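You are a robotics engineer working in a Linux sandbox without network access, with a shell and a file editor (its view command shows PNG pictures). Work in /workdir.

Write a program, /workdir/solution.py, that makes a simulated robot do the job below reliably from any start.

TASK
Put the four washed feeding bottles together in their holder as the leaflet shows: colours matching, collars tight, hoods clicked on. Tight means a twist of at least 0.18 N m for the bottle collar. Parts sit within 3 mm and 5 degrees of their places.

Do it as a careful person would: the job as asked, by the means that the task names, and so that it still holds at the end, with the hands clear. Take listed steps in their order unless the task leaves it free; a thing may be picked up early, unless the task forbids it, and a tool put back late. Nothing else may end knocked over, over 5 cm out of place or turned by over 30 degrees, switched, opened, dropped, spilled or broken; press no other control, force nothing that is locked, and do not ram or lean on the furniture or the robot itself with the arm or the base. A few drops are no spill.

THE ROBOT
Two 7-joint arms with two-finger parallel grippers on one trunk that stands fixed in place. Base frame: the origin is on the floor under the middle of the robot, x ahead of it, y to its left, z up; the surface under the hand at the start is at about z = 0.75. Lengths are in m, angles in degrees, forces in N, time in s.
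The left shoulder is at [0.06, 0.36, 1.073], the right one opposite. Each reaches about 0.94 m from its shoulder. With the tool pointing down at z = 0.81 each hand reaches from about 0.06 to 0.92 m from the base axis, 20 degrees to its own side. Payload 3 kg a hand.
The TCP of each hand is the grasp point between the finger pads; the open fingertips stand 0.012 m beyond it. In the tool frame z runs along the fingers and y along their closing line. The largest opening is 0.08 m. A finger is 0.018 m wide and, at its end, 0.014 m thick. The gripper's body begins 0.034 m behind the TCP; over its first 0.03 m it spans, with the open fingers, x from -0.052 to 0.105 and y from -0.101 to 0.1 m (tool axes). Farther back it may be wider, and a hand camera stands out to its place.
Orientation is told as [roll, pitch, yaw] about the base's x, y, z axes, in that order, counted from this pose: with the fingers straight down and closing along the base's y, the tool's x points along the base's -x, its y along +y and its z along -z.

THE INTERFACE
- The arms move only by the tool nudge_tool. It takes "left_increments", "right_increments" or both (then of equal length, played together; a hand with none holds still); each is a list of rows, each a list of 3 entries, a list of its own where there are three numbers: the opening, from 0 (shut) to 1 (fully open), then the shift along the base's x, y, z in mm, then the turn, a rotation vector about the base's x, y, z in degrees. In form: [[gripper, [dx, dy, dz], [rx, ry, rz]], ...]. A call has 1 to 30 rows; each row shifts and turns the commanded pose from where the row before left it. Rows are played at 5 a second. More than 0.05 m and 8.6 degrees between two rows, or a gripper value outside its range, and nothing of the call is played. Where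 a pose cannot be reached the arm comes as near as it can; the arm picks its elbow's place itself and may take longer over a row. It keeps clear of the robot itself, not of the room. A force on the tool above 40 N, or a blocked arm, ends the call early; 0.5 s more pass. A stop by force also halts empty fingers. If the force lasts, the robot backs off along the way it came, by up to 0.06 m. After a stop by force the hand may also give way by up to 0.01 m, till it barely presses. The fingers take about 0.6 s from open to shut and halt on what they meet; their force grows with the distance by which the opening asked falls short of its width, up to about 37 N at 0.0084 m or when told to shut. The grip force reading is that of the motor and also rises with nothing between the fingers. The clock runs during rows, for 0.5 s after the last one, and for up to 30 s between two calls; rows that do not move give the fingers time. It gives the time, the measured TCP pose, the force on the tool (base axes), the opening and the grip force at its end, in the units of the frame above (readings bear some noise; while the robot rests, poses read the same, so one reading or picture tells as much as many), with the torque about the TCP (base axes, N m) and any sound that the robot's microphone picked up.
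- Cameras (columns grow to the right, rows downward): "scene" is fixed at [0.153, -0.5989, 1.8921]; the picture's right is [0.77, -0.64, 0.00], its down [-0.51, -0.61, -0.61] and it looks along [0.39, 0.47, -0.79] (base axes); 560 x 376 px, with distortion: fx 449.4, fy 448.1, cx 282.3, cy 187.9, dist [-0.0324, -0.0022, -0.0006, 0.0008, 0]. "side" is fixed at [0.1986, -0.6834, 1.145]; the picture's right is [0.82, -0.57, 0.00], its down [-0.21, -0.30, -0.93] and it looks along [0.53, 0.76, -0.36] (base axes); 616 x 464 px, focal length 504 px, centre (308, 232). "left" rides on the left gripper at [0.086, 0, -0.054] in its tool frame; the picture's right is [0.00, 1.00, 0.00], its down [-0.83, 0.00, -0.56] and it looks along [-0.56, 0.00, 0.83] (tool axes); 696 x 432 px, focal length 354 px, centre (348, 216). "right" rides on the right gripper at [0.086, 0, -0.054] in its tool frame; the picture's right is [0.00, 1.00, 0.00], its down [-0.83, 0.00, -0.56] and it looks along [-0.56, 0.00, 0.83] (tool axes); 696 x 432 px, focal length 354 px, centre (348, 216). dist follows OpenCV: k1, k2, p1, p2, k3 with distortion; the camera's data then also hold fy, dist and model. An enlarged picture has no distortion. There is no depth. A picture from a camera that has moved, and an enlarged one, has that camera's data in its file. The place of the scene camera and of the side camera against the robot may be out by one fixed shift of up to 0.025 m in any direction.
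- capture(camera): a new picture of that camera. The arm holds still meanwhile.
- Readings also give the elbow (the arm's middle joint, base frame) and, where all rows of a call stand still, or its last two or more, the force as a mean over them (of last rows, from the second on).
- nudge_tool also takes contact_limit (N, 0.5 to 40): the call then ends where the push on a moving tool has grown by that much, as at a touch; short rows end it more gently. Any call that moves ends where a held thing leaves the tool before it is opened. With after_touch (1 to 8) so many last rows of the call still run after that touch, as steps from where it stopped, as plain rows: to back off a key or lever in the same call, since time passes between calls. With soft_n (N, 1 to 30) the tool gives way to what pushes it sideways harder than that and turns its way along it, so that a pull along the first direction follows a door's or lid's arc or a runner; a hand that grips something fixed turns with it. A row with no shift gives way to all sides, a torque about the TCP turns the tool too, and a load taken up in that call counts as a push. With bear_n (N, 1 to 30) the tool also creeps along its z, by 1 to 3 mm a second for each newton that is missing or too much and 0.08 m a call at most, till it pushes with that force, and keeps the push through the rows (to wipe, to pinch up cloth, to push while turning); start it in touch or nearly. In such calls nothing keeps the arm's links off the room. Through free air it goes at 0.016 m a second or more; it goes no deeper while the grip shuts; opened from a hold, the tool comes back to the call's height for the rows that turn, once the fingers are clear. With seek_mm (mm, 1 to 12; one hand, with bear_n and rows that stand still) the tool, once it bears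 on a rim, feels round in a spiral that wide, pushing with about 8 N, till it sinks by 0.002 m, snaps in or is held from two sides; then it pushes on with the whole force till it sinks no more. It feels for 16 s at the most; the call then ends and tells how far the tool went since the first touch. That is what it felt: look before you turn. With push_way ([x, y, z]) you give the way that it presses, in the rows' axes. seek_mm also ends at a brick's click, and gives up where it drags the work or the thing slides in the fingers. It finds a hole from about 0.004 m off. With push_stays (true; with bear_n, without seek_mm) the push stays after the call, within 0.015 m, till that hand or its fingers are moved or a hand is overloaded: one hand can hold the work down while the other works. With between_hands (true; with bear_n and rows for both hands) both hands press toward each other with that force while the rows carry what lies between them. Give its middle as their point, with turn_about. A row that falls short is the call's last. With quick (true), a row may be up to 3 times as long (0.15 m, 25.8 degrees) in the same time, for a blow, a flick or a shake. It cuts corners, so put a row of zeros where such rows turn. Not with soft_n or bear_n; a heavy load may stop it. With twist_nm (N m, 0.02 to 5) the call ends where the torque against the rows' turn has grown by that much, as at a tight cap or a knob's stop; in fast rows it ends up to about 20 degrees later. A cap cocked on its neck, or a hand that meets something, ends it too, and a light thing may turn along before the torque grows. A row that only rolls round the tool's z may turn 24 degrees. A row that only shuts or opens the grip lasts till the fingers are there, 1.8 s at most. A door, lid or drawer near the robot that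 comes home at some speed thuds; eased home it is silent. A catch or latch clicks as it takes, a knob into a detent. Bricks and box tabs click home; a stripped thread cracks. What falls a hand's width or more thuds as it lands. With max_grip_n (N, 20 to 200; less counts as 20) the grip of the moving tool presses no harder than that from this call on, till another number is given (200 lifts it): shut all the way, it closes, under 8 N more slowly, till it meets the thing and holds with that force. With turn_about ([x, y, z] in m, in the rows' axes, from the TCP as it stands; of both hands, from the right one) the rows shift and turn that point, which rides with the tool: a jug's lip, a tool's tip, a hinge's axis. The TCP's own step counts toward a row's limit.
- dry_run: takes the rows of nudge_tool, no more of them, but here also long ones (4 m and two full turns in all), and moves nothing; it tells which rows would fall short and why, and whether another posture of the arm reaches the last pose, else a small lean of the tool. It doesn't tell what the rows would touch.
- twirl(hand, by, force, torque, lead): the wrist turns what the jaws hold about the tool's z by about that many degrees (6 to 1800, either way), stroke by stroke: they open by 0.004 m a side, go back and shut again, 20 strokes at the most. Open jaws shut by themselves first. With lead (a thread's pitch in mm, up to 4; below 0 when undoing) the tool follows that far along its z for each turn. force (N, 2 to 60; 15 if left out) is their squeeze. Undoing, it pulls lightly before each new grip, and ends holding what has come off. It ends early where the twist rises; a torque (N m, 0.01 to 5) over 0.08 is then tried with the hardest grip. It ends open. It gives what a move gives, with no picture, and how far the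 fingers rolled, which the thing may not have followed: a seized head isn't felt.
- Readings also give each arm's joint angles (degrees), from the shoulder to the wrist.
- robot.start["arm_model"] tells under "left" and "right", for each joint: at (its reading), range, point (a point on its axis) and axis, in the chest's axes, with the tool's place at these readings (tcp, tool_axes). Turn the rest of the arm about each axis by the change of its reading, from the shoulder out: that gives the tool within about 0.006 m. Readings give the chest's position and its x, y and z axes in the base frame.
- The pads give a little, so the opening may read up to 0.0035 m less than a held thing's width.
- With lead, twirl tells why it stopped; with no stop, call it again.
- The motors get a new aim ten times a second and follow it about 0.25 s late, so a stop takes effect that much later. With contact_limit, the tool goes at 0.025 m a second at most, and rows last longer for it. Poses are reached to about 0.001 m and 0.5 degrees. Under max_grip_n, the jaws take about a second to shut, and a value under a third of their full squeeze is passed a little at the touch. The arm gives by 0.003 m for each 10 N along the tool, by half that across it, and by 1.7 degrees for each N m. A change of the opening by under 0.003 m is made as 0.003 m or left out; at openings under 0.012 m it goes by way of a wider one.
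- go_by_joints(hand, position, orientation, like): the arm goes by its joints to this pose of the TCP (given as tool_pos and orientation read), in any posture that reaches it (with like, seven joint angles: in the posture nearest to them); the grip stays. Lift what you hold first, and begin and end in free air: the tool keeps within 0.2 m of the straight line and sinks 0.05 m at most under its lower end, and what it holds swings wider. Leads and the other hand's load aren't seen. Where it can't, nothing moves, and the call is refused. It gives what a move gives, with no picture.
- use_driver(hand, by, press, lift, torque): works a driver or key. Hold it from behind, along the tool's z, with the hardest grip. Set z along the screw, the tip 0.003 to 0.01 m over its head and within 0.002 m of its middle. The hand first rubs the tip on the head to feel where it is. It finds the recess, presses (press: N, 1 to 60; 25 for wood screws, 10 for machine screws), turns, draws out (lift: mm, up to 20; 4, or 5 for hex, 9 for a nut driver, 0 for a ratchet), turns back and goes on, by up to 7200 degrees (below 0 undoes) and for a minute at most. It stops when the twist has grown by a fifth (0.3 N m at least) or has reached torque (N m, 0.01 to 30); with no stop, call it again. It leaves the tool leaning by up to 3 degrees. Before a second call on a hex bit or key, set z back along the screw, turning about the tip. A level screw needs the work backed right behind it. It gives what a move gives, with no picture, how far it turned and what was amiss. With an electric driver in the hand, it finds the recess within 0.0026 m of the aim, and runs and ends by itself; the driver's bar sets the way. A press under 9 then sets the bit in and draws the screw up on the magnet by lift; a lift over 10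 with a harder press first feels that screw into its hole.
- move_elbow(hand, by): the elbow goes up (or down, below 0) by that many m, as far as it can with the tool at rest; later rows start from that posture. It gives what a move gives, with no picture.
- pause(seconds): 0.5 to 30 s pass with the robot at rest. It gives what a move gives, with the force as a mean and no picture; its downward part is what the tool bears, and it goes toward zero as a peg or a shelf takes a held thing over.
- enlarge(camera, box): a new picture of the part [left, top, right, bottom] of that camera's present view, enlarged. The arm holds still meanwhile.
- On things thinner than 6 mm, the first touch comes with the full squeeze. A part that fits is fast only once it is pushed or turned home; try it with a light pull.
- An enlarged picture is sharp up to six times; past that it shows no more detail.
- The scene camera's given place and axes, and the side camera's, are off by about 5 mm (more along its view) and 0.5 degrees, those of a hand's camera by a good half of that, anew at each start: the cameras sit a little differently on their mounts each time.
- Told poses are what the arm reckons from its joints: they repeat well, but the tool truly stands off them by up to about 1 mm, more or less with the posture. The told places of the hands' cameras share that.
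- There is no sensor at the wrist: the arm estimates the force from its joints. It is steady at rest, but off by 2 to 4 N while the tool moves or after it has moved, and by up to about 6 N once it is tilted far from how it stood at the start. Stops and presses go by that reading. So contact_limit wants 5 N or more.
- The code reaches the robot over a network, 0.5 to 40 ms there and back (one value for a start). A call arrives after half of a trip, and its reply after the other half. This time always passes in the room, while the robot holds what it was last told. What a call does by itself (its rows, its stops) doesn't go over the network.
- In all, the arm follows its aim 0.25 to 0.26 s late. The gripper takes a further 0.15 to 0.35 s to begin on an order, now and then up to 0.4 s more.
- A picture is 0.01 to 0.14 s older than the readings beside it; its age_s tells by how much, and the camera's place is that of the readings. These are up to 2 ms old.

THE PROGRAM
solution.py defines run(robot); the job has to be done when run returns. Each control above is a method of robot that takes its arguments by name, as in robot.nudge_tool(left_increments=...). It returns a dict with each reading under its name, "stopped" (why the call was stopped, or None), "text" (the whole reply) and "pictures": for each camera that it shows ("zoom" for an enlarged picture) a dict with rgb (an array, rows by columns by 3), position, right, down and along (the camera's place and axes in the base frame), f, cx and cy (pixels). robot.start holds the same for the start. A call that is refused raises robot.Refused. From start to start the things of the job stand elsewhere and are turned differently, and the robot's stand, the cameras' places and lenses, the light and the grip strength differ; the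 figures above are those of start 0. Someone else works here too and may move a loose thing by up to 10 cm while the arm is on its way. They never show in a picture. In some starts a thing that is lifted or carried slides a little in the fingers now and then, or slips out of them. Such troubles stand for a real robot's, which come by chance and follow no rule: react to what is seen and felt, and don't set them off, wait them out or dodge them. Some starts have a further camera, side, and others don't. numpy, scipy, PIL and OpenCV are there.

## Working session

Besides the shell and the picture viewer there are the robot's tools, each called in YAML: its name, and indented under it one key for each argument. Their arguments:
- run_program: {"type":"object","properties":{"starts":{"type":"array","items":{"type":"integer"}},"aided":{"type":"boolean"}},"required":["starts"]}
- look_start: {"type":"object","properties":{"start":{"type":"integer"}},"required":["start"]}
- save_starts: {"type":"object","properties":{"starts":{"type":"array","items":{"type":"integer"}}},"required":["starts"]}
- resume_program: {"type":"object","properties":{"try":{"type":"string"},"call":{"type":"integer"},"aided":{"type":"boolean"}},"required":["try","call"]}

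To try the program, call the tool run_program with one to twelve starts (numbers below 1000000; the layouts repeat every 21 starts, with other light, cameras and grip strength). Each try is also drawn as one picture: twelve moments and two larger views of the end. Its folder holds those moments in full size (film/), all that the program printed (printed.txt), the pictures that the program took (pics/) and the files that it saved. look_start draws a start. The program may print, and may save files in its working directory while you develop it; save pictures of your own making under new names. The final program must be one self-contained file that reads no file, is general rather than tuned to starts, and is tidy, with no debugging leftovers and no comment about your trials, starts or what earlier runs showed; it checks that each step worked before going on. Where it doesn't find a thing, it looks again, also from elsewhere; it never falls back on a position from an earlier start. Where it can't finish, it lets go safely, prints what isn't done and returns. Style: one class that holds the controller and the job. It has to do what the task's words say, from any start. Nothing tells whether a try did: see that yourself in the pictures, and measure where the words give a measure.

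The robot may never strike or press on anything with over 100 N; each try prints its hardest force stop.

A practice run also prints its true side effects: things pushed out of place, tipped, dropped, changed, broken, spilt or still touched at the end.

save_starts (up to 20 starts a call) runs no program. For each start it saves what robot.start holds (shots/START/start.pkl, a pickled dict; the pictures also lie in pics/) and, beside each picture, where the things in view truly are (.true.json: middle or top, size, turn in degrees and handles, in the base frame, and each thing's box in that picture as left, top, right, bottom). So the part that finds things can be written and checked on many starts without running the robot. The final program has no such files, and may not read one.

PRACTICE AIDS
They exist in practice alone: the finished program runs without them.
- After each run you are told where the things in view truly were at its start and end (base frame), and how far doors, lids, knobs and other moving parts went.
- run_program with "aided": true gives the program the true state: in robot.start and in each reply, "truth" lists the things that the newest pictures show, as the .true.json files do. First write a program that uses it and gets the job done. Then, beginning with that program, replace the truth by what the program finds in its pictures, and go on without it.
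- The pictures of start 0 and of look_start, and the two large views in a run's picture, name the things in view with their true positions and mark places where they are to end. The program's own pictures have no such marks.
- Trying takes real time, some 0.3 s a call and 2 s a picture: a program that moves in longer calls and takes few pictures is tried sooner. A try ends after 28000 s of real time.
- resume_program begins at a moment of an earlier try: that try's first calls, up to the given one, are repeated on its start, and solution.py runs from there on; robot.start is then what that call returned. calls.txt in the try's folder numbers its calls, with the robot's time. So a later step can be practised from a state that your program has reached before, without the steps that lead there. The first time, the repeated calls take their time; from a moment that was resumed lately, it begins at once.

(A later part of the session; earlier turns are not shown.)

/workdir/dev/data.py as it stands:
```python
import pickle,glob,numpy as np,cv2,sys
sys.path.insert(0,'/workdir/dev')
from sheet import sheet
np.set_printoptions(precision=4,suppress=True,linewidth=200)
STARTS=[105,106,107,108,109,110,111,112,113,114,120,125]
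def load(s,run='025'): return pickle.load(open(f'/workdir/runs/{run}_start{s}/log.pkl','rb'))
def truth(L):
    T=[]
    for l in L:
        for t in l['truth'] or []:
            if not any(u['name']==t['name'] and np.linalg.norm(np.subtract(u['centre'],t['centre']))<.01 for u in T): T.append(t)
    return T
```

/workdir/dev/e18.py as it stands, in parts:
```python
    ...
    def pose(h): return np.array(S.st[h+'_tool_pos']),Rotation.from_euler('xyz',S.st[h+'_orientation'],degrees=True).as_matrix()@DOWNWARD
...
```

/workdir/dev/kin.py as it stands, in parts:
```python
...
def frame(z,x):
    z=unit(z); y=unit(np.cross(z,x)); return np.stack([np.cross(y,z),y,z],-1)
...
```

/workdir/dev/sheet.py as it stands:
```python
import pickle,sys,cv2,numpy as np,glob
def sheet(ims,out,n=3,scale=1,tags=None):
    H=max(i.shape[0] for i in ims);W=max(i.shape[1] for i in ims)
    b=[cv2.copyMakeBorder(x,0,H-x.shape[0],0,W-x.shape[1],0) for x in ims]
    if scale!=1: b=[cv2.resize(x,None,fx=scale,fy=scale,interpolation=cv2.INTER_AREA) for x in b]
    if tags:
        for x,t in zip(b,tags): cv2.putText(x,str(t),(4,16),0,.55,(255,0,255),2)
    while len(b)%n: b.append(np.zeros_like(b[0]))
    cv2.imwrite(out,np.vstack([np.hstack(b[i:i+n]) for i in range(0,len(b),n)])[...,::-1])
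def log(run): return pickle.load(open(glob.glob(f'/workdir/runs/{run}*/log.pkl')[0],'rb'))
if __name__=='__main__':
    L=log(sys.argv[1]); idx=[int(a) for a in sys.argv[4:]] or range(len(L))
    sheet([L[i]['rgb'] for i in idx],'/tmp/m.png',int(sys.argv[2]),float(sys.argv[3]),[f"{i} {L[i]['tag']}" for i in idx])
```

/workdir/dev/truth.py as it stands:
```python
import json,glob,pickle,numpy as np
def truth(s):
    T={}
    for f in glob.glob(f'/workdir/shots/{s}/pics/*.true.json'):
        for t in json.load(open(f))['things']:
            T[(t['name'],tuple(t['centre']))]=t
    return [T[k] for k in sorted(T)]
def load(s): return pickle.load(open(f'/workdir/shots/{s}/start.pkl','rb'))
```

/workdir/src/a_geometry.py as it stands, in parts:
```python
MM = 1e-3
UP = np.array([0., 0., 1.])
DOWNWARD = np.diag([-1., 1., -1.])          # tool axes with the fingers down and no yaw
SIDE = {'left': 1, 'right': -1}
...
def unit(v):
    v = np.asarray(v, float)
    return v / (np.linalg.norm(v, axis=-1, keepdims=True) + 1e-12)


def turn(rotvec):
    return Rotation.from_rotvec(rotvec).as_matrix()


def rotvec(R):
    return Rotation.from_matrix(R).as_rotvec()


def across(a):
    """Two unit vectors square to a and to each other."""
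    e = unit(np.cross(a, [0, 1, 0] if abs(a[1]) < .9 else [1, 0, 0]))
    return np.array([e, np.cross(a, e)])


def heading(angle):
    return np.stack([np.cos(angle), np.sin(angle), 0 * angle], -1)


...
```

View /tmp/m.png

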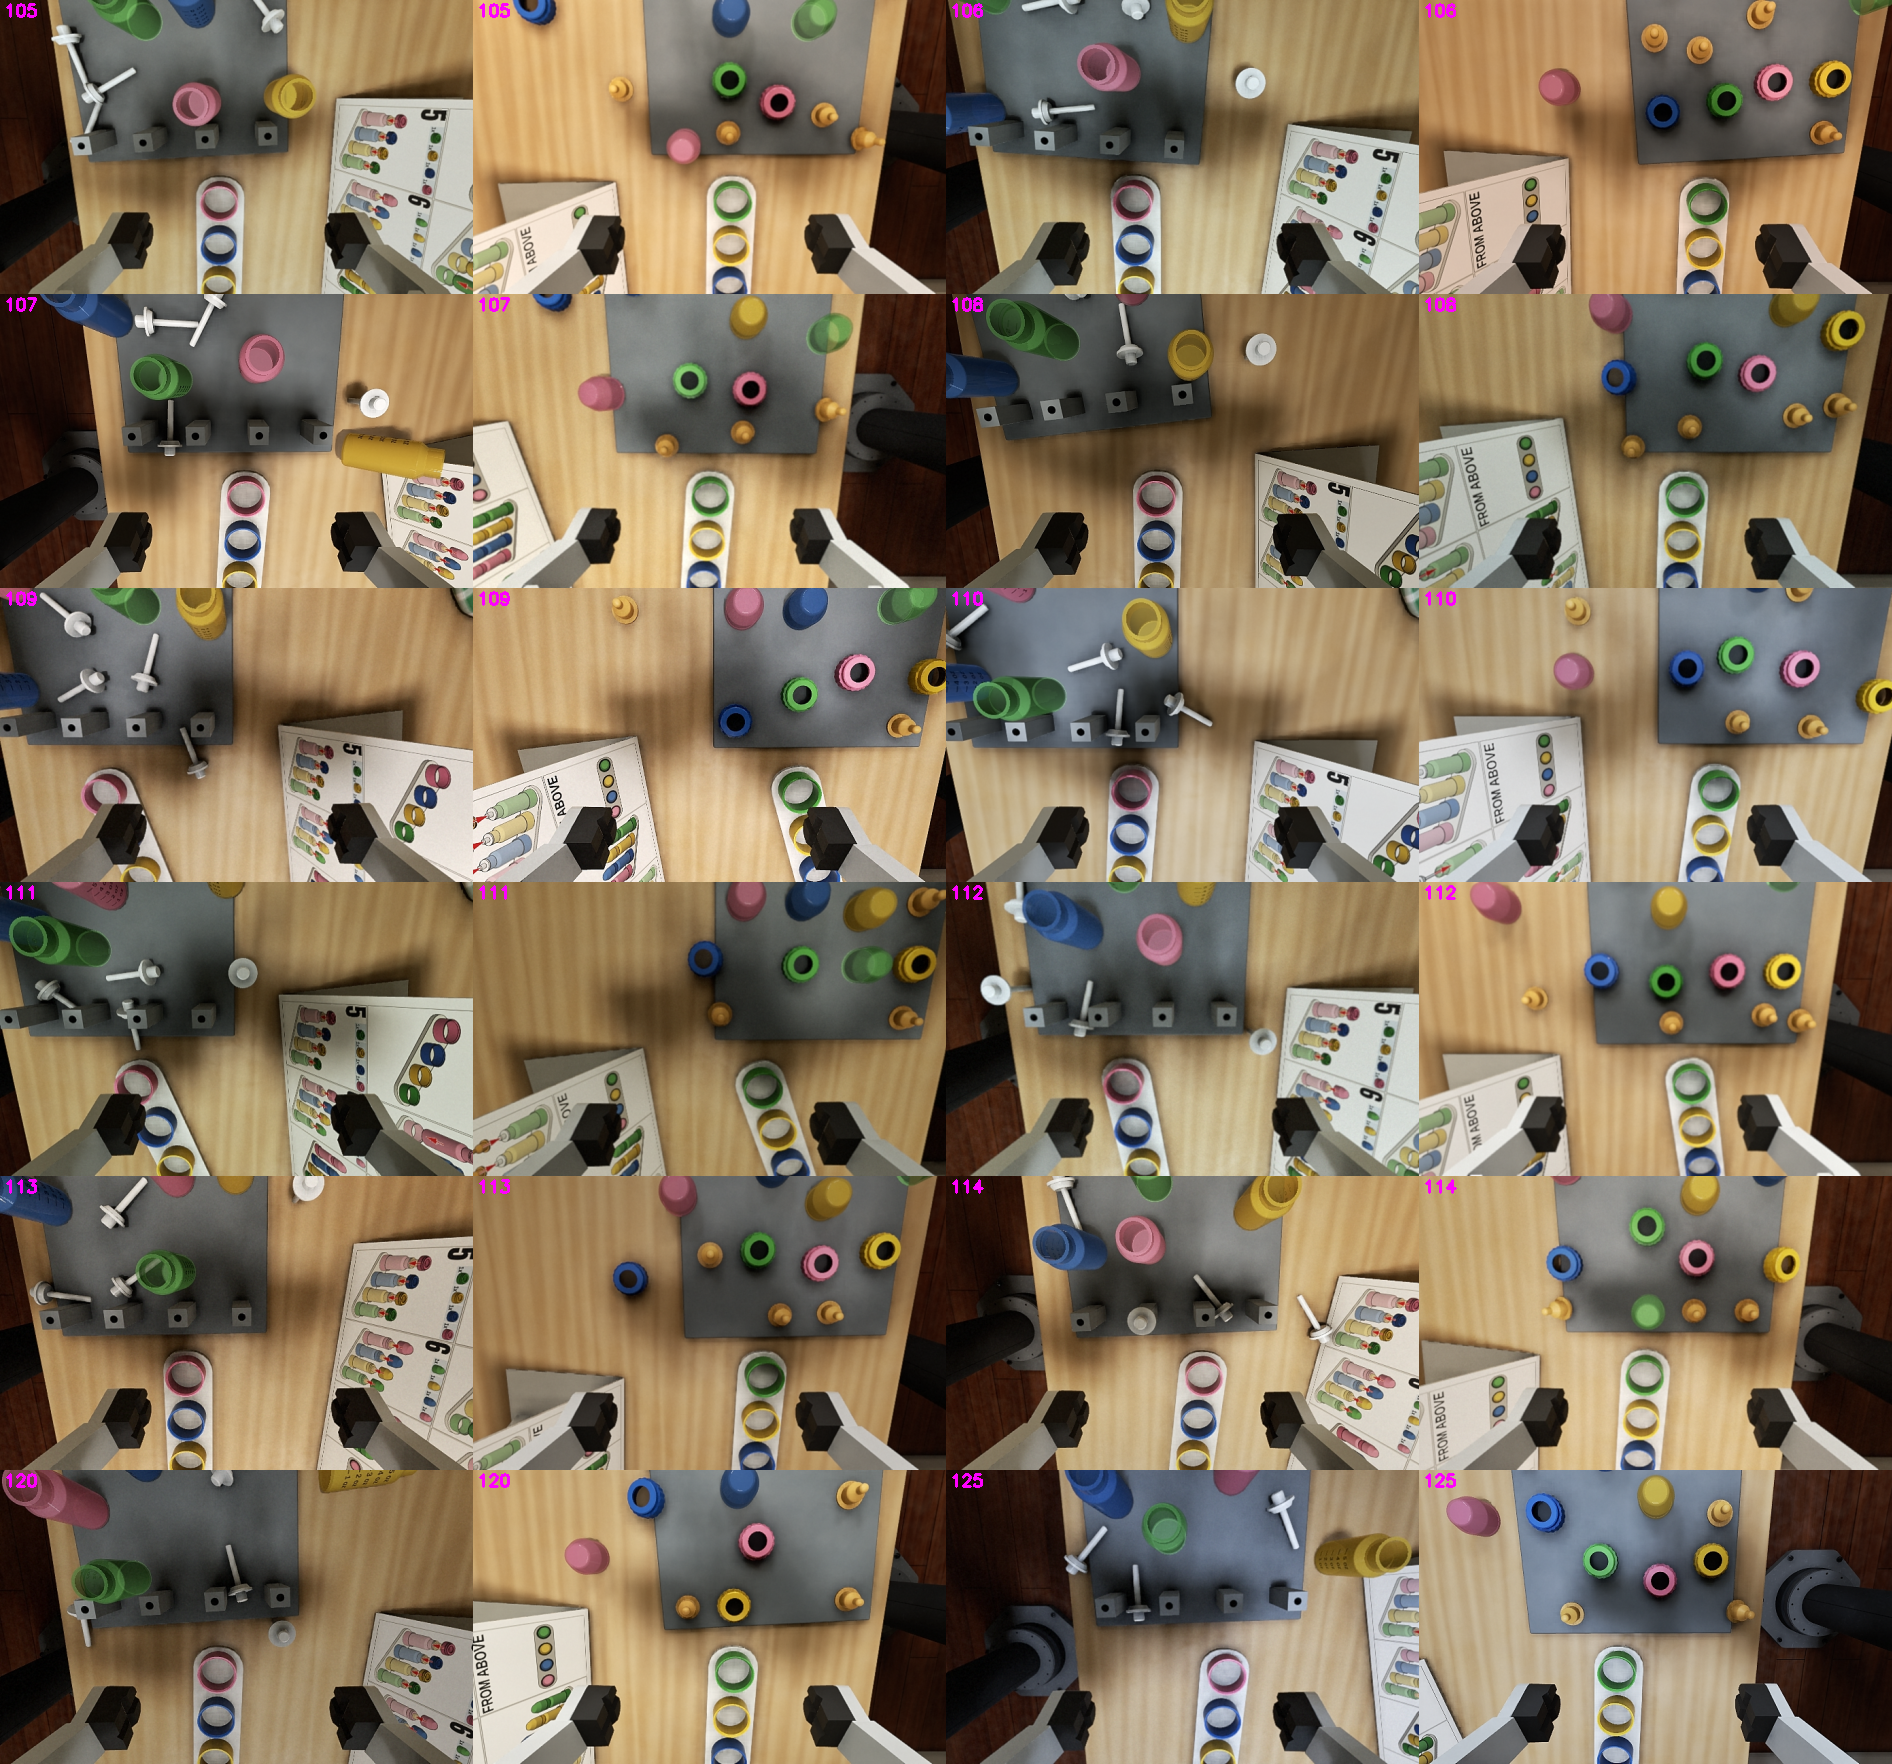

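```bash
cd /workdir; python3 - <<'E'
import sys; sys.path.insert(0,'/workdir/dev')
from data import *
import truth as T
for s in (0,1,4,9,20):
    st=T.load(s); print(s,list(st['pictures']),st['pictures']['left'].keys())
p=T.load(0)['pictures']['side']
def ray(p,u): return np.array(p['position']),np.array(p['along'])+np.array(p['right'])*(u[0]-p['cx'])/p['f']+np.array(p['down'])*(u[1]-p['cy'])/p['f']
def on(p,u,z):
    c,d=ray(p,u); return c+d*(z-c[2])/d[2]
a,b=on(p,(275,199),.75),on(p,(399,236),.75); e=(b-a)/np.linalg.norm(b-a); print(a,b,np.linalg.norm(b-a))
c,d=ray(p,(457,99)); t=c+d*((b-c)@e)/(d@e); print(t,np.linalg.norm(t-b),np.degrees(np.arcsin((t-b)[2]/np.linalg.norm(t-b))))
ims=[]
for s in (109,125,114):
    L=[l for l in load(s) if l['tag'] in('survey','first')]
    ims+=[L[i]['rgb'] for i in(0,4,5,10)]
sheet(ims,'/tmp/m.png',4,.68)
E
```

```text
0 ['scene', 'right', 'left', 'side'] dict_keys(['position', 'right', 'down', 'along', 'f', 'cx', 'cy', 'age_s', 'rgb'])
1 ['scene', 'right', 'left', 'side'] dict_keys(['position', 'right', 'down', 'along', 'f', 'cx', 'cy', 'age_s', 'rgb'])
4 ['scene', 'right', 'left', 'side'] dict_keys(['position', 'right', 'down', 'along', 'f', 'cx', 'cy', 'age_s', 'rgb'])
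9 ['scene', 'right', 'left', 'side'] dict_keys(['position', 'right', 'down', 'along', 'f', 'cx', 'cy', 'age_s', 'rgb'])
20 ['scene', 'right', 'left', 'side'] dict_keys(['position', 'right', 'down', 'along', 'f', 'cx', 'cy', 'age_s', 'rgb'])
[0.844  0.3916 0.75  ] [0.9238 0.0197 0.75  ] 0.38042254688286237
[1.1155 0.0608 1.0158] 0.33028220344947373 53.58683743844607
```

View /tmp/m.png

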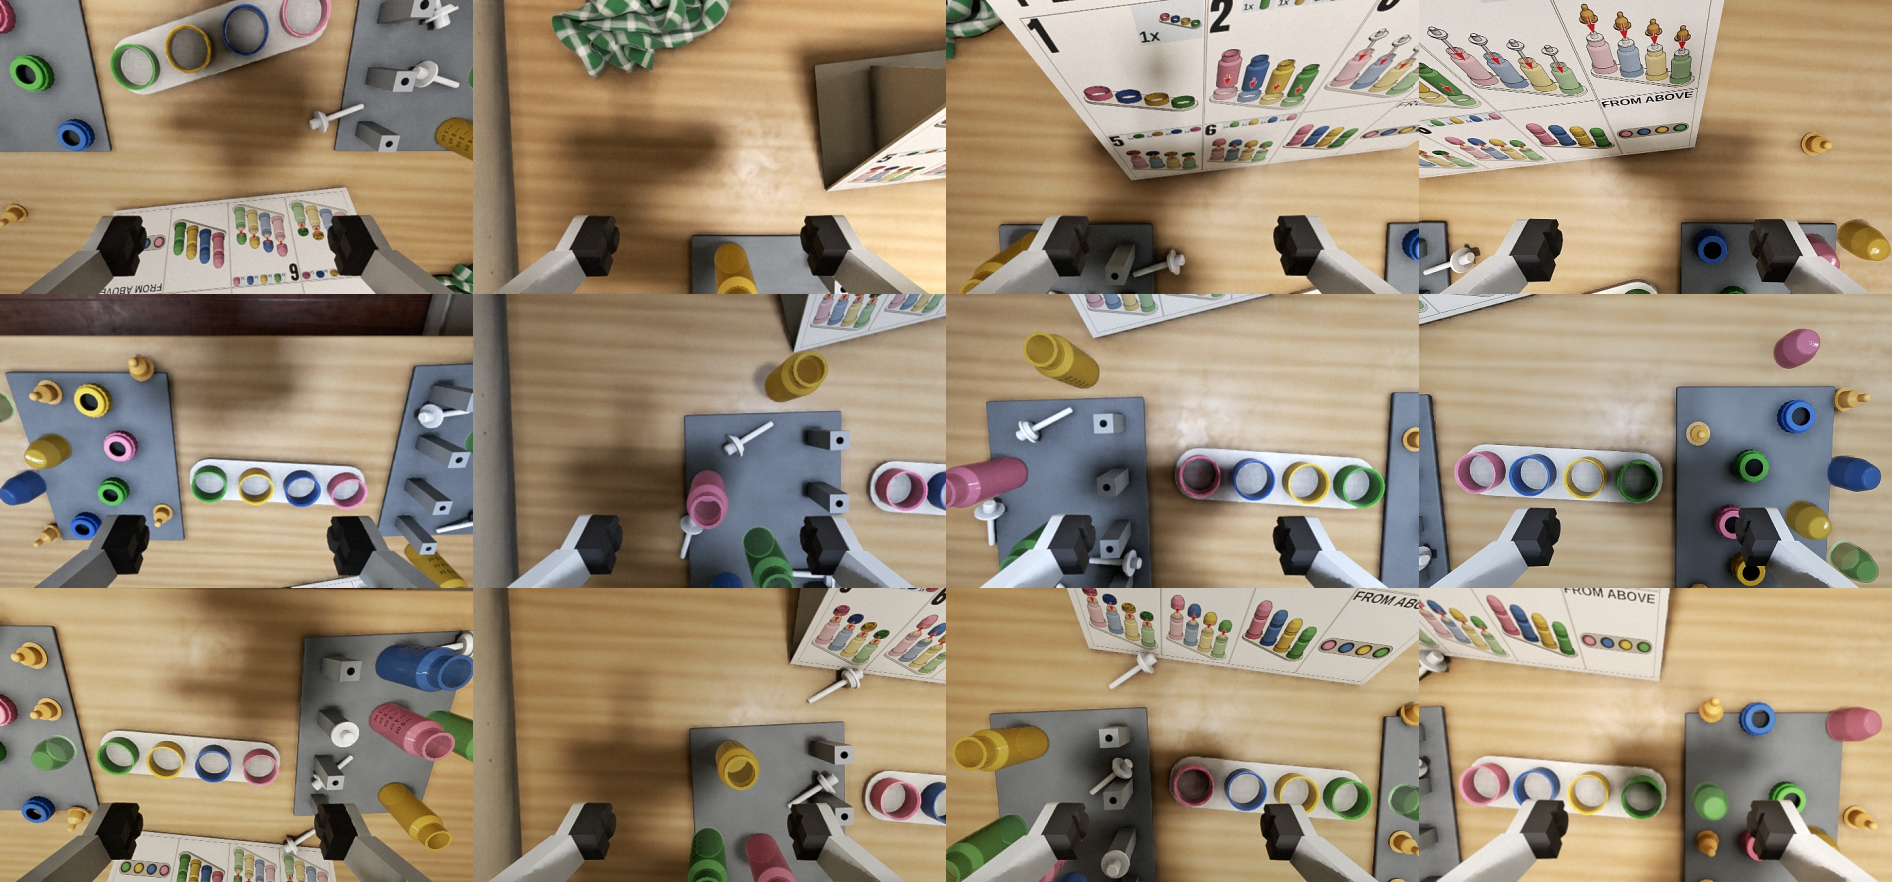

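```bash
cd /workdir
cat > src/b_vision.py <<'E'
TABLE, MAT = .750, .758                     # heights of the table top and of the mats on it
COLOURS = ('pink', 'blue', 'yellow', 'green')
CAMERA = np.array([.086, 0, -.054])         # the hand camera's place and line of sight in the tool frame
SIGHT = np.array([-.563, 0, .826])

# Every part is round: its section as (radius, height) in mm, and the tilts at which it may be found.
SECTIONS = {
    'ring': [(26.2, 0), (30, 0), (30, 24), (28.3, 24), (26.2, 22)],
    'bottle': [(0, 0), (23, 0), (25, 2.5), (25, 87.2), (23.9, 89.4), (18.5, 96), (18.5, 112), (15, 112), (15, 2), (0, 2)],
    'tube': [(0, 0), (4, 0), (4, 60), (12, 60), (14.5, 66), (17.5, 66), (17.5, 69), (7.5, 69), (7.5, 80.6), (6, 82), (0, 82)],
    'teat': [(0, 0), (18, 0), (18, 2.9), (12.5, 2.9), (12.5, 16.2), (11.6, 18), (5.8, 24.2), (5.3, 26), (5.7, 33),
             (4.7, 35.2), (2.3, 36.8), (0, 37.5)],
    'collar': [(19, 0), (25, 0), (25, 13), (21.8, 13), (21.8, 18.7), (20.6, 20), (13.3, 20), (13.3, 17), (19, 17)],
    'hood': [(22.5, 0), (25, 0), (25, 27), (16.5, 45.3), (13.4, 47), (0, 47), (0, 45), (15, 44), (22.5, 27)],
}
TILTS = {'ring': [0], 'bottle': [0, 20, 45, 65, 90, 180], 'tube': [0, 78, 125], 'teat': [0, 22, 112],
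         'collar': [0, 15, 90, 180], 'hood': [0, 15, 90, 115, 180]}

# For each colour: its range of hue, its least saturation, and the mix of L, a, b and chroma that is higher
# on such a part than around it.
PALETTE = {'pink': (310, 372, .18, (0, 1, -.3, 0)), 'blue': (195, 245, .3, (0, 0, -1, 0)),
           'green': (68, 160, .2, (0, -1, 0, 0)), 'yellow': (36, 62, .5, (0, -.3, 1, 0)),
           'amber': (26, 44, .48, (0, .5, 1, 0)), 'white': (0, 0, .25, (.7, 0, 0, -1))}


def make_shape(section):
    corners = np.array(section, float) * MM
    sides = np.roll(corners, -1, 0) - corners
    solid = np.zeros((int(corners[:, 1].max() * 1e4) + 21, int(corners[:, 0].max() * 1e4) + 11), np.uint8)
    cv2.fillPoly(solid, [np.round(corners * 1e4 + [0, 10]).astype(np.int32)], 1)
    body = np.zeros((600, 300), np.uint8)
    cv2.fillPoly(body, [np.round(corners / MM + [0, 200]).astype(np.int32)], 1)
    body = np.maximum.accumulate(body[:, ::-1], 1)[:, ::-1]
    gap = cv2.distanceTransform(1 - body, cv2.DIST_L2, 5) - cv2.distanceTransform(body.copy(), cv2.DIST_L2, 5)
    return Record(corners=corners, sides=sides, normals=unit(np.c_[sides[:, 1], -sides[:, 0]]), gap=gap * MM,
                  solid=cv2.erode(solid, np.ones((5, 5), np.uint8)) > 0, radius=corners[:, 0].max(),
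                  height=corners[:, 1].max(), probes={})


SHAPES = {kind: make_shape(section) for kind, section in SECTIONS.items()}


def make_part(kind, colour, base, axis=UP):
    return Record(kind=kind, colour=colour, p=np.array(base, float), a=unit(axis), squash=np.eye(3), quality=0.)


def middle(part):
    return part.p + part.a * SHAPES[part.kind].height / 2


def depth_below(kind, a):
    """How far a part with this axis reaches down from its base point."""
    r, z = SHAPES[kind].corners.T
    return np.max(r * np.hypot(a[..., :1], a[..., 1:2]) - z * a[..., 2:], axis=-1)


def gap_to(part, points):
    """Distance of points from the part's surface, below zero inside it."""
    d = points - part.p
    z = d @ part.a
    r = np.sqrt(np.maximum(np.einsum('...i,...i', d, d) - z * z, 0))
    return SHAPES[part.kind].gap[np.clip(z / MM + 200.5, 0, 599).astype(int), np.minimum(r / MM + .5, 299).astype(int)]


def pierces(shape, points, ways, steps):
    """Whether rays in a part's own frame pass through its material."""
    Q = points[:, None] + ways[:, None] * steps[..., None]
    r = np.minimum(np.hypot(Q[..., 0], Q[..., 1]) * 1e4, shape.solid.shape[1] - 1).astype(int)
    return shape.solid[np.clip(Q[..., 2] * 1e4 + 10, 0, shape.solid.shape[0] - 1).astype(int), r].any(1)


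def contour(shape, out, up, spacing):
    """The edges of a shape seen from (out, 0, up): points, tangents, normals, and which lie on its silhouette."""
    rows = []
    for (r, z), side, before, after in zip(shape.corners, shape.sides, np.roll(shape.normals, 1, 0), shape.normals):
        count = int(2 * np.pi * r / spacing)
        angle = (np.arange(count) + .5) * 2 * np.pi / max(count, 1)
        lit0, lit1 = (n[0] * (out * np.cos(angle) - r) + n[1] * (up - z) > 0 for n in (before, after))
        rim = (lit0 != lit1) & (before[0] * after[1] > before[1] * after[0])
        keep = rim | (lit0 & lit1 & (before @ after < .8))
        rows.append(np.broadcast_arrays(r, z, angle[keep], *unit(before + after), 0, rim[keep]))
        grazing = (after[0] * r - after[1] * (up - z)) / (after[0] * out + 1e-12)
        if after[0] > .05 and abs(grazing) < 1:
            count = round(np.linalg.norm(side) / spacing)
            s = (np.arange(count) + .5) / max(count, 1)
            rows += [np.broadcast_arrays(r + s * side[0], z + s * side[1], sign * np.arccos(grazing), *after, 1, 1)
                     for sign in (1, -1)]
    r, z, angle, nr, nz, straight, rim = np.hstack(rows)
    c, s = np.cos(angle), np.sin(angle)
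    P, N = np.c_[r * c, r * s, z], np.c_[nr * c, nr * s, nz]
    T = np.where(straight[:, None] > 0, np.c_[-nz * c, -nz * s, nr], np.c_[-s, c, 0 * c])
    ways = unit([out, 0, up] - P)
    steps = np.r_[np.arange(.8, 6, .7), np.arange(6, 30, 1.5), np.arange(30, 1e3 * shape.height + 25, 3)] * MM
    seen = ~pierces(shape, P, ways, steps)
    P, T, N, ways = P[seen], T[seen], N[seen], ways[seen]
    outward = unit(np.cross(T, ways))
    return P, outward * np.sign(np.sum(outward * N, 1))[:, None], T, (rim[seen] > 0) & ~pierces(shape, P, -ways, steps)


def facing(a, to_eye):
    """Axes of a part with z along a and x toward the eye, as rows."""
    x = unit(to_eye - np.sum(to_eye * a, -1, keepdims=True) * a + 1e-9)
    return np.stack([x, np.cross(a, x), a], -2)


def outline(part, eye, spacing):
    """The part's edges as seen from the eye, in the base frame."""
    axes = facing(part.a, eye - part.p)
    out, _, up = axes @ (eye - part.p)
    P, N, T, silhouette = contour(SHAPES[part.kind], out, up, spacing)
    return part.p + P @ axes @ part.squash, N @ axes, T @ axes, silhouette


def hidden(points, eye, parts):
    """Which points lie behind one of the parts."""
    behind, ways = np.zeros(len(points), bool), unit(eye - points)
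    for part in parts:
        shape, to_part = SHAPES[part.kind], middle(part) - points
        along, size = np.sum(to_part * ways, 1), np.hypot(shape.radius, shape.height / 2)
        near = (np.linalg.norm(to_part - along[:, None] * ways, axis=1) < size) & (along > -size)
        if near.any():
            axes = np.vstack([across(part.a), part.a]).T
            steps = np.maximum(along[near, None] + np.arange(-size, size, 1.5 * MM), 1.5 * MM)
            behind[near] |= pierces(shape, (points[near] - part.p) @ axes, ways[near] @ axes, steps)
    return behind


def box_corners(low, high):
    return np.array(np.meshgrid(*zip(low, high))).reshape(3, -1).T


def make_view(picture, lens, tool, opening):
    """A picture of a hand camera, with the colour balance and mounting error in lens, taken at this tool pose."""
    rgb = picture['rgb']
    if picture.get('dist') is not None:
        K = np.array([[picture['f'], 0, picture['cx']], [0, picture.get('fy', picture['f']), picture['cy']], [0, 0, 1]])
        rgb = cv2.undistort(rgb, K, np.array(picture['dist']), None, K * [[1], [1], [1]] + np.diag([0, K[0, 0] - K[1, 1], 0]))
    view = Record(rgb=rgb, lens=lens, tool=tool, opening=opening, f=picture['f'], told=np.array(picture['position']),
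                  centre=np.array([picture['cx'], picture['cy']]) - .5,
                  told_axes=turn(rotvec(np.array([picture['right'], picture['down'], picture['along']]))))
    develop(view)
    return view


def develop(view):
    """Work out what follows from a view's picture and lens."""
    rgb = cv2.GaussianBlur(view.rgb.astype(np.float32) / 255 * view.lens.gain.astype(np.float32), (0, 0), .8).clip(0, 1)
    view.lab, view.hsv, view.maps = cv2.cvtColor(rgb, cv2.COLOR_RGB2Lab), cv2.cvtColor(rgb, cv2.COLOR_RGB2HSV), {}
    aim(view)
    view.clear = np.zeros(rgb.shape[:2], np.uint8)
    view.clear[3:-3, 3:-3] = 1
    for sign in (1, -1):
        pad = box_corners([-11, -.5, -11], [11, 15.5, 14])
        for finger in (pad, np.vstack([box_corners([-11, 8, -9], [11, 16, -8]), box_corners([-12, 8, -34], [12, 29, -27])])):
            points = (finger * MM + [0, view.opening / 2, 0]) * [1, sign, 1]
            blot(view.clear, view, view.tool[0] + points @ view.tool[1].T)


def aim(view):
    view.eye = view.told + view.lens.shift @ view.told_axes
    view.axes = turn(-view.lens.twist) @ view.told_axes


def project(view, points):
    Q = (points - view.eye) @ view.axes.T
    return Q[..., :2] / np.maximum(Q[..., 2:], .01) * view.f + view.centre


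def blot(mask, view, points):
    cv2.fillConvexPoly(mask, cv2.convexHull(np.round(project(view, points)).clip(-9999, 9999).astype(np.int32)), 0)


def sample(image, pixels, smooth=cv2.INTER_NEAREST):
    """The image's values at these pixels, zero outside it."""
    flat = pixels.reshape(-1, 2).astype(np.float32)
    padded = np.vstack([flat, np.zeros((-len(flat) % 1024 + 1024, 2), np.float32)]).reshape(-1, 1024, 2)
    values = cv2.remap(image, padded, None, smooth).reshape(-1, *image.shape[2:])
    return values[:len(flat)].reshape(pixels.shape[:-1] + image.shape[2:])


def colour_map(view, colour):
    """For each pixel: the colour's strength, and whether its hue and saturation fit."""
    if colour not in view.maps:
        low, high, least, mix = PALETTE[colour]
        hue, saturation, _ = cv2.split(view.hsv)
        strength = np.dstack([view.lab, np.hypot(view.lab[..., 1], view.lab[..., 2])]) @ np.float32(mix)
        fits = ((hue - low) % 360 < high - low) & (saturation > least) if high else saturation < least
        view.maps[colour] = np.dstack([strength, fits.astype(np.float32)])
    return view.maps[colour]


def unexplained(view, parts, boards=()):
    """Mask of the pixels that show neither the fingers nor one of the parts or boards."""
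    mask = view.clear.copy()
    angle = np.linspace(0, 2 * np.pi, 16, endpoint=False)
    for part in parts:
        circle = np.c_[np.cos(angle), np.sin(angle)] @ across(part.a)
        rims = [part.p + z * part.a + r * circle for r, z in SHAPES[part.kind].corners]
        for first, second in zip(rims, rims[1:]):
            blot(mask, view, np.vstack([first, second]))
    for corners in boards:
        blot(mask, view, corners)
    return mask


def probes(shape, elevation, distance):
    """Pairs of points just inside and outside a shape's silhouette, counted from its middle."""
    if (elevation, distance) not in shape.probes:
        angle, far = np.radians(elevation * 8 + 4), .1 * 1.5 ** distance
        P, N, _, silhouette = contour(shape, far * np.sin(angle), far * np.cos(angle) + shape.height / 2, 2 * MM)
        pick = np.flatnonzero(silhouette)
        pick = pick[np.linspace(0, len(pick) - 1, 48).astype(int)]
        P = P[pick] - UP * shape.height / 2
        shape.probes[elevation, distance] = np.float32(np.vstack([P - 2 * MM * N[pick], P + 2 * MM * N[pick]]))
    return shape.probes[elevation, distance]


def match(kind, colour, views, masks, middles, axes):
    """For rows of poses: how well a silhouette of that colour shows there, from 0 to 1."""
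    total, seen = np.zeros(len(middles)), np.full(len(middles), .25)
    for view, mask in zip(views, masks):
        image = np.dstack([colour_map(view, colour), mask.astype(np.float32)])
        to_eye = view.eye - middles
        far = np.linalg.norm(to_eye, axis=1)
        pixels = project(view, middles)
        inside = np.all(np.abs(pixels - view.centre) < view.centre + 10, 1)
        elevation = np.minimum(np.degrees(np.arccos(np.clip(np.sum(to_eye * axes, 1) / far, -1, 1))) // 8, 21)
        group = np.where(inside, elevation * 10 + np.round(np.log(far / .1) / np.log(1.5)).clip(0, 5), -1).astype(int)
        for key in np.unique(group[inside]):
            rows = group == key
            Q = probes(SHAPES[kind], *divmod(key, 10)) @ np.float32(facing(axes[rows], to_eye[rows]) @ view.axes.T)
            Q -= np.float32(to_eye[rows] @ view.axes.T)[:, None]
            inner, outer = np.split(sample(image, Q[..., :2] / Q[..., 2:] * view.f + np.float32(view.centre)), 2, 1)
            visible = inner[..., 2] * outer[..., 2]
            total[rows] += np.mean(visible * inner[..., 1] * np.clip((inner[..., 0] - outer[..., 0]) / 10, 0, 1), 1)
            seen[rows] += np.mean(visible, 1)
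    return total / seen


def grid(centre, reach, step):
    x, y = (np.arange(-r, r + step / 2, step) for r in np.broadcast_to(reach, 2))
    return np.stack(np.meshgrid(x + centre[0], y + centre[1], indexing='ij'), -1)


def at_height(xy, z):
    return np.concatenate([xy, np.full(xy.shape[:-1] + (1,), z)], -1)


def mosaic(views, masks, images, points):
    """The mean over the views of what their images show at these points, and how many views see each."""
    total = count = 0
    for view, mask, image in zip(views, masks, images):
        values = sample(np.dstack([image * mask, mask]).astype(np.float32), project(view, points))
        total, count = total + values[..., 0], count + values[..., 1]
    return total / np.maximum(count, 1), count


def standing_out(view, colour):
    """Where a patch of the colour, no bigger than a part, stands out from what lies around it."""
    if ('patch', colour) not in view.maps:
        strength, fits = cv2.split(colour_map(view, colour))
        size = int(view.f * (.045 if colour in ('white', 'amber') else .075) / max(view.eye[2] - MAT, .1))
        patch = fits * (cv2.morphologyEx(strength, cv2.MORPH_TOPHAT, np.ones((size, size), np.uint8)) > 7)
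        view.maps['patch', colour] = patch
    return view.maps['patch', colour]


def climb(kind, colour, views, masks, centre, axis, tilting):
    """The best match near a pose, as its score, middle and axis."""
    random = np.random.default_rng(0)
    for size in (4, 3, 2, 1.5, 1):
        steps = random.normal(size=(120, 6)) * size * (random.random((120, 6)) < .6)
        steps[0] = 0
        middles = centre + steps[:, :3] * MM
        axes = unit(axis + steps[:, 3:] * tilting * MM / max(SHAPES[kind].height / 2, .02))
        if len(views) == 1:
            middles += np.outer(np.minimum(TABLE + 8 * MM, centre[2]) * 0, UP)
        scores = match(kind, colour, views, masks, middles, axes)
        best = scores.argmax()
        centre, axis = middles[best], axes[best]
    return scores[best], centre, axis


def search(kind, colour, views, masks, centre, reach, known=()):
    """The likeliest part of this kind and colour that rests on the table within reach of the centre."""
    shape, xy, found = SHAPES[kind], grid(centre, reach, 3 * MM), []
    patches = [standing_out(view, colour) for view in views]
    for tilt in TILTS[kind]:
        count = max(1, round(np.sin(np.radians(tilt)) * (12 + shape.height * 250)))
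        ways = unit(heading(np.arange(count) * 2 * np.pi / count) * np.sin(np.radians(tilt)) + UP * np.cos(np.radians(tilt)))
        for floor in [TABLE + 10 * MM] if kind == 'ring' else [TABLE + 4 * MM] + [MAT + 6 * MM] * (kind == 'tube' and not tilt):
            points = at_height(xy, floor + depth_below(kind, ways[0]) + ways[0, 2] * shape.height / 2)
            share, seen = mosaic(views, masks, patches, points)
            width = 5 if kind in ('tube', 'teat') else 9 if kind in ('bottle', 'hood') else 17
            share = cv2.blur(share, (width, width)) * (seen > 0)
            cells = points[share > max(.08, np.sort(share, None)[-min(share.size, 900 if tilt else 4000)])]
            for other in known:
                cells = cells[gap_to(other, cells) > .3 * shape.radius * (kind != 'tube')]
            if len(cells):
                middles, axes = np.repeat(cells, count, 0), np.tile(ways, (len(cells), 1))
                scores = match(kind, colour, views, masks, middles, axes)
                for _ in range(2):
                    best = scores.argmax()
                    found.append(climb(kind, colour, views, masks, middles[best], axes[best], kind != 'ring'))
                    scores[np.linalg.norm(middles - middles[best], axis=1) < .015] = 0
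        if found and max(f[0] for f in found) > .8:
            break
    if not found:
        return None
    score, centre, axis = max(found, key=lambda f: f[0])
    part = make_part(kind, colour, centre - axis * shape.height / 2, axis)
    part.score = score
    return part


def edge_offsets(view, colour, pixels, normals, silhouette, spread):
    """How far along the normals the picture's nearest edges lie (pixels), and how sure each is."""
    s = np.arange(-int(3 * spread + 3), int(3 * spread + 3) + 1.)
    line = pixels[:, None] + normals[:, None] * s[:, None]
    aside = 1.5 * normals[:, None, ::-1] * [-1, 1]
    profile = sum(sample(view.lab, line + k * aside, cv2.INTER_LINEAR) for k in (-1, 0, 1)) / 3
    slope = np.linalg.norm(profile[:, 2:] - profile[:, :-2], axis=2) / 2
    before, peak, after = slope[:, :-2], slope[:, 1:-1], slope[:, 2:]
    place = s[2:-2] + np.clip(.5 * (before - after) / np.minimum(before - 2 * peak + after, -1e-6), -1, 1)
    sure = ((peak >= before) & (peak > after)) * peak ** 2 / (peak ** 2 + 2.)
    if colour:
        strength = sample(colour_map(view, colour), line, cv2.INTER_LINEAR)[..., 0]
        sure *= np.where(silhouette[:, None] & (strength[:, 4:] > strength[:, :-4] + 2), .3, 1)
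    best = np.argmax(sure * peak ** .3 * np.exp(-.5 * (place / spread) ** 2), 1)[:, None]
    return np.take_along_axis(place, best, 1)[:, 0], np.take_along_axis(sure, best, 1)[:, 0]


def best_shift(view, colour, pixels, normals, reach, inset):
    """The shift of a silhouette in the picture, within reach (pixels), at which it best meets its colour."""
    shifts = grid((0, 0), reach, max(1., inset / 2)).reshape(-1, 1, 2)
    inner, outer = (sample(colour_map(view, colour), pixels + shifts + k * inset * normals) for k in (-1, 1))
    scores = np.mean(inner[..., 1] * np.clip((inner[..., 0] - outer[..., 0]) / 12, 0, 1), 1)
    scores *= 1 - .1 * np.sum(shifts[:, 0] ** 2, 1) / reach ** 2
    near = np.linalg.norm(shifts[:, 0] - shifts[scores.argmax(), 0], axis=1) < 2 * inset
    weights = near * np.maximum(scores - .9 * scores.max(), 0) + 1e-9
    return weights @ shifts[:, 0] / weights.sum()


def measure(view, colour, points, outward, tangents, silhouette, spread, reach=0.):
    """Edge equations of model points in a view: the way that each would move its edge, the offset (m) and a weight."""
    pixels = project(view, points)
    scale = view.f / ((points - view.eye) @ view.axes[2])
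    normals = unit(project(view, points + tangents * 1e-4) - pixels)[:, ::-1] * [1, -1]
    normals *= np.sign(np.sum((project(view, points + outward * 1e-4) - pixels) * normals, 1))[:, None]
    ways = normals @ view.axes[:2] - np.outer(np.sum(normals * (pixels - view.centre), 1) / view.f, view.axes[2])
    if reach:
        edge = slice(None, None, 1 + silhouette.sum() // 80)
        offsets = normals @ best_shift(view, colour, pixels[silhouette][edge], normals[silhouette][edge],
                                       reach * scale.mean(), 1.6 * MM * scale.mean())
        return ways, offsets / scale, np.full(len(points), .5)
    width = max(spread * scale.mean(), .8)
    offsets, sure = edge_offsets(view, colour, pixels, normals, silhouette, width)
    return ways, offsets / scale, sure / (1 + (offsets / width) ** 2) ** 2


def pad_edges(view):
    """Edges of the black finger pads, which mark the tool frame in the picture."""
    lines = [((9, 1.5, 12), (9, 8, 12), (0, 0, 1)), ((9, 9, -8), (9, 9, 11), (0, 1, 0)),
             ((-9, 1.5, -10), (-9, 8, -10), (-1, 0, 0)), ((-7, 9, -10), (7, 9, -10), (0, 1, 0))]
    rows = [[(point * MM + [0, view.opening / 2, 0]) * mirror, np.multiply(outward, mirror), unit(np.subtract(b, a)) * mirror]
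            for a, b, outward in lines for point in np.linspace(a, b, 12) for mirror in ([1, 1, 1], [1, -1, 1])]
    points, outward, tangents = np.swapaxes(rows, 0, 1) @ view.tool[1].T
    return view.tool[0] + points, outward, tangents, np.zeros(len(points), bool)


def fit(parts, views, around=(), reach=0., give=None, lenses=()):
    """Move the parts till their edges meet those in the views; with lenses, correct the cameras' mounting as well.

    reach is how far off they may be at first. give(part) tells, as rows, the ways in which a part is held to its
    first pose: (shift, tilt) divided by the error to expect.
    """
    size = 6 * (len(parts) + len(lenses))
    moved, stiffness = np.zeros(size), np.eye(size) * np.tile([1e3] * 3 + [2.] * 3, size // 6)
    for i, part in enumerate(parts if give else ()):
        stiffness[6 * i:6 * i + 6, 6 * i:6 * i + 6] += give(part).T @ give(part)
    for i in range(len(parts), size // 6):
        stiffness[6 * i:6 * i + 6, 6 * i:6 * i + 6] = np.diag([.004 ** -2] * 3 + [.008 ** -2] * 3)
    for spread in [0] * 2 * bool(reach) + [1.5, 1.2, 1, .7, .5, .4, .3, .3]:
        H, g, support = stiffness.copy(), -stiffness @ moved, np.zeros((len(parts), 2))
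        for view in views:
            slot = [6 * (len(parts) + k) for k, lens in enumerate(lenses) if lens is view.lens]
            for i, part in list(enumerate(parts)) + [(0, None)] * len(slot):
                if part:
                    far = np.linalg.norm(view.eye - middle(part))
                    if np.any(np.abs(project(view, middle(part)) - view.centre) > view.centre + view.f * .03 / far):
                        continue
                    edges = outline(part, view.eye, max(MM, far / 150))
                    keep = sample(view.clear, project(view, edges[0])) > 0
                    keep &= ~hidden(edges[0], view.eye, [other for other in [*parts, *around] if other is not part])
                    edges = [column[keep] for column in edges]
                    if edges[3].sum() < 10:
                        continue
                    ways, offsets, weights = measure(view, part.colour, *edges, spread * MM, reach * (not spread))
                    support[i] += weights[edges[3]].sum(), edges[3].sum()
                else:
                    far, edges = .15, pad_edges(view)
                    ways, offsets, weights = measure(view, None, *edges, (spread or 2.5) * MM)
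                J = np.zeros((len(ways), size))
                if part:
                    J[:, 6 * i:6 * i + 6] = np.c_[ways, np.cross(np.outer((edges[0] - middle(part)) @ part.a, part.a), ways)
                                                  + np.cross(part.a, np.cross(np.cross(edges[0] - middle(part), ways), part.a)) * 0]
                    lever = np.cross(edges[0] - middle(part), ways)
                    J[:, 6 * i + 3:6 * i + 6] = lever - np.outer(lever @ part.a, part.a)
                for k in slot:
                    J[:, k:k + 6] = -np.c_[ways @ view.axes.T, np.cross(edges[0] - view.eye, ways) @ view.axes.T]
                weights = weights / (far * .006) ** 2
                H += J.T @ (J * weights[:, None])
                g += J.T @ (weights * offsets)
        step = np.linalg.solve(H, g)
        moved += step
        for part, (shift, twist) in zip(parts, step.reshape(-1, 2, 3)):
            centre, part.a = middle(part) + shift, turn(twist) @ part.a
            part.p = centre - part.a * SHAPES[part.kind].height / 2
        for lens, (shift, twist) in zip(lenses, step.reshape(-1, 2, 3)[len(parts):]):
            lens.shift, lens.twist = lens.shift + shift, lens.twist + twist
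        for view in views:
            aim(view)
    for part, (met, count) in zip(parts, support):
        part.quality = met / (count + 5)


def balance(views):
    """Colour gains that make the grey and white things in these views neutral."""
    pixels = np.vstack([view.rgb[::6, ::6].reshape(-1, 3) for view in views]).astype(float)
    pixels, gain = pixels[(pixels.min(1) > 50) & (pixels.max(1) < 250)], np.ones(3)
    for limit in (.28, .2, .15):
        grey = pixels * gain
        grey = grey[np.ptp(grey, axis=1) < limit * grey.max(1)]
        if len(grey) > 100:
            gain *= grey.mean() / grey.mean(0)
    return gain


E
cat > dev/vt.py <<'E'
import sys,time; sys.path.insert(0,'/workdir/dev')
from data import *
for f in('head','a_geometry','b_vision'): exec(compile(open(f'/workdir/src/{f}.py').read(),f'/workdir/src/{f}.py','exec'))
def mk(l,lens):
    h=l['cam']; st=l['state']
    tool=(np.array(st[h+'_tool_pos']),Rotation.from_euler('xyz',st[h+'_orientation'],degrees=True).as_matrix()@DOWNWARD)
    v=make_view(l,lens[h],tool,st[h+'_gripper_width']); v.tag=l['tag']; v.cam=h; return v
def lenses(): return {h:Record(gain=np.ones(3),shift=np.zeros(3),twist=np.zeros(3)) for h in SIDE}
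def draw(v,parts,pads=False,up=1):
    im=np.clip(v.rgb*v.lens.gain,0,255).astype(np.uint8); im=cv2.resize(im,None,fx=up,fy=up,interpolation=cv2.INTER_CUBIC)
    for p in parts:
        P,N,T,s=outline(p,v.eye,max(1.5*MM,np.linalg.norm(p.p-v.eye)/100)); k=~hidden(P,v.eye,[o for o in parts if o is not p])
        for (x,y),f in zip((project(v,P[k])+.5)*up-.5,s[k]):
            if abs(x)<3000 and abs(y)<3000: cv2.circle(im,(int(x*16),int(y*16)),12,(255,0,0) if f else (0,255,255),-1,cv2.LINE_AA,4)
    if pads:
        for x,y in (project(v,pad_edges(v)[0])+.5)*up-.5: cv2.circle(im,(int(x*16),int(y*16)),12,(255,0,255),-1,cv2.LINE_AA,4)
    return im
def calib(s):
    L=load(s); lens=lenses(); V=[mk(l,lens) for l in L]
    for h in SIDE: lens[h].gain=balance([v for v in V if v.cam==h and not v.tag.startswith('close')])
    for v in V: develop(v)
    S=[v for v in V if not v.tag.startswith('close')]
    rings=[search('ring',c,V[:1],[V[0].clear],(.65,.05),(.25,.35)) for c in COLOURS]
    sc=[round(r.score,2) for r in rings]
    for r in rings: r.p[2]=.76
    fit(rings,S,reach=.009,give=lambda p:np.diag([0,0,1/.004,100,100,0]),lenses=list(lens.values()))
    for v in V: develop(v)
    return L,lens,V,S,rings,sc
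E
cat > /tmp/t.py <<'E'
exec(open('/workdir/dev/vt.py').read())
ims=[]
for s in STARTS:
    t=time.time(); L,lens,V,S,rings,sc=calib(s)
    hc=[t for t in truth(L) if 'holder' in t['name']][0]['centre']
    P=np.array([r.p for r in rings])
    print(s,sc,[round(r.quality,2) for r in rings],((P.mean(0)-hc)/MM+[0,0,7]).round(1),(np.linalg.norm(np.diff(P,axis=0),axis=1)/MM).round(1),*[(l.shift/MM).round(1) for l in lens.values()],*[(l.twist/MM).round(1) for l in lens.values()],lens['left'].gain.round(2),'%.1f'%(time.time()-t))
    if s in(105,109): ims+=[draw(S[i],rings,True,2)[300:,:1000] for i in(1,8)]
sheet(ims,'/tmp/m.png',2,1)
E
python3 /tmp/t.py
```

```text
105 [np.float64(0.78), np.float64(0.5), np.float64(0.75), np.float64(0.74)] [np.float64(0.31), np.float64(0.14), np.float64(0.19), np.float64(0.35)] [ 0.8  0.2 -1.6] [80.2 76.3 77.3] [ 2.1 -0.8 -0.4] [-1.7 -1.1  0.7] [ 2.2 -6.7  1.2] [-3.3 -3.4  6.3] [0.99 0.98 1.03] 2.0
106 [np.float64(0.79), np.float64(0.77), np.float64(0.78), np.float64(0.79)] [np.float64(0.43), np.float64(0.4), np.float64(0.47), np.float64(0.49)] [-2.5  1.   1.9] [78.2 78.4 78.3] [-0.4  0.  -1.8] [-0.6 -0.9 -0.5] [ 0.3  2.4 -5.3] [ 2.1 -2.6 -2.3] [1.03 0.98 0.99] 1.8
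107 [np.float64(0.8), np.float64(0.7), np.float64(0.68), np.float64(0.77)] [np.float64(0.37), np.float64(0.27), np.float64(0.33), np.float64(0.32)] [ 1.7 -0.2 -3.6] [77.3 77.9 79.6] [1.  0.2 1.5] [-0.5 -0.  -3.9] [ 3.7 -8.4  4.5] [8.6 3.8 0.6] [0.99 0.99 1.02] 1.8
108 [np.float64(0.79), np.float64(0.74), np.float64(0.79), np.float64(0.77)] [np.float64(0.5), np.float64(0.49), np.float64(0.49), np.float64(0.49)] [-0.3  1.  -0.4] [78.2 78.1 78.3] [ 1.5 -1.2 -0.4] [ 1.1 -1.1 -1.1] [ 2.  -6.2 -6.1] [ 1.8 -1.3 -4.1] [0.98 0.98 1.04] 1.7
109 [np.float64(0.71), np.float64(0.79), np.float64(0.72), np.float64(0.78)] [np.float64(0.42), np.float64(0.25), np.float64(0.19), np.float64(0.45)] [0.1 0.7 1.6] [79.9 77.4 78.2] [-1.6 -0.4 -0.2] [1.1 0.3 1.8] [0.6 7.8 5.2] [-0.1 -8.3  4.1] [0.98 1.   1.03] 1.3
110 [np.float64(0.8), np.float64(0.79), np.float64(0.8), np.float64(0.77)] [np.float64(0.41), np.float64(0.4), np.float64(0.44), np.float64(0.42)] [-0.4 -0.5 -0.9] [78.2 78.3 78.3] [-0.6 -0.2  1. ] [-0.4 -0.7  0.3] [1.  5.2 0.4] [ 0.   2.2 -2. ] [0.97 0.99 1.04] 1.7
111 [np.float64(0.8), np.float64(0.77), np.float64(0.58), np.float64(0.8)] [np.float64(0.34), np.float64(0.32), np.float64(0.17), np.float64(0.36)] [-0.6 -0.5  2.6] [79.4 78.7 76.2] [-0.1 -0.1  2.2] [ 1.6 -1.7 -1.1] [-10.5  -1.1   1.7] [ -2.7 -14.1   4.2] [1.   0.97 1.04] 1.5
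112 [np.float64(0.8), np.float64(0.75), np.float64(0.77), np.float64(0.8)] [np.float64(0.36), np.float64(0.18), np.float64(0.2), np.float64(0.3)] [ 2.2  0.2 -0.4] [80.4 79.7 77.7] [-1.3 -1.  -0.1] [-1.3 -1.   0.5] [-1.9  5.9  0.3] [-6.7  6.3  3.3] [1.03 0.98 0.99] 1.7
113 [np.float64(0.8), np.float64(0.74), np.float64(0.62), np.float64(0.79)] [np.float64(0.46), np.float64(0.39), np.float64(0.2), np.float64(0.42)] [ 0.1 -0.4 -2. ] [78.  80.1 76.5] [-0.6  0.3  1.7] [ 1.6 -1.6 -0.4] [-1.5 -3.7  3.5] [-2.  -1.2  2.4] [0.95 0.99 1.06] 1.8
114 [np.float64(0.8), np.float64(0.48), np.float64(0.41), np.float64(0.77)] [np.float64(0.3), np.float64(0.14), np.float64(0.14), np.float64(0.41)] [ 0.4 -1.  -1.3] [82.6 75.8 76.3] [0.1 0.8 0. ] [-0.   0.1  1.6] [ 5.2 10.4 -9.2] [-4.6 -8.3  1.4] [0.97 0.99 1.04] 1.8
120 [np.float64(0.8), np.float64(0.68), np.float64(0.8), np.float64(0.73)] [np.float64(0.45), np.float64(0.45), np.float64(0.47), np.float64(0.44)] [-1.   0.3  0.5] [78.3 77.7 78.4] [ 0.3 -0.2  2.2] [ 0.3 -1.5  0.5] [-3.3  1.2 -0.7] [-6.3 -4.7 -1.2] [0.99 0.99 1.02] 1.7
125 [np.float64(0.23), np.float64(0.25), np.float64(0.25), np.float64(0.72)] [np.float64(0.39), np.float64(0.07), np.float64(0.09), np.float64(0.38)] [-43.8 -21.4  -3.2] [198.3 641.5 252.4] [-0.1  1.3 -1.4] [-0.2  0.6  2.4] [16.8 -1.9 -3.4] [ 0.8 12.4 -2.6] [0.92 0.99 1.11] 1.6
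```

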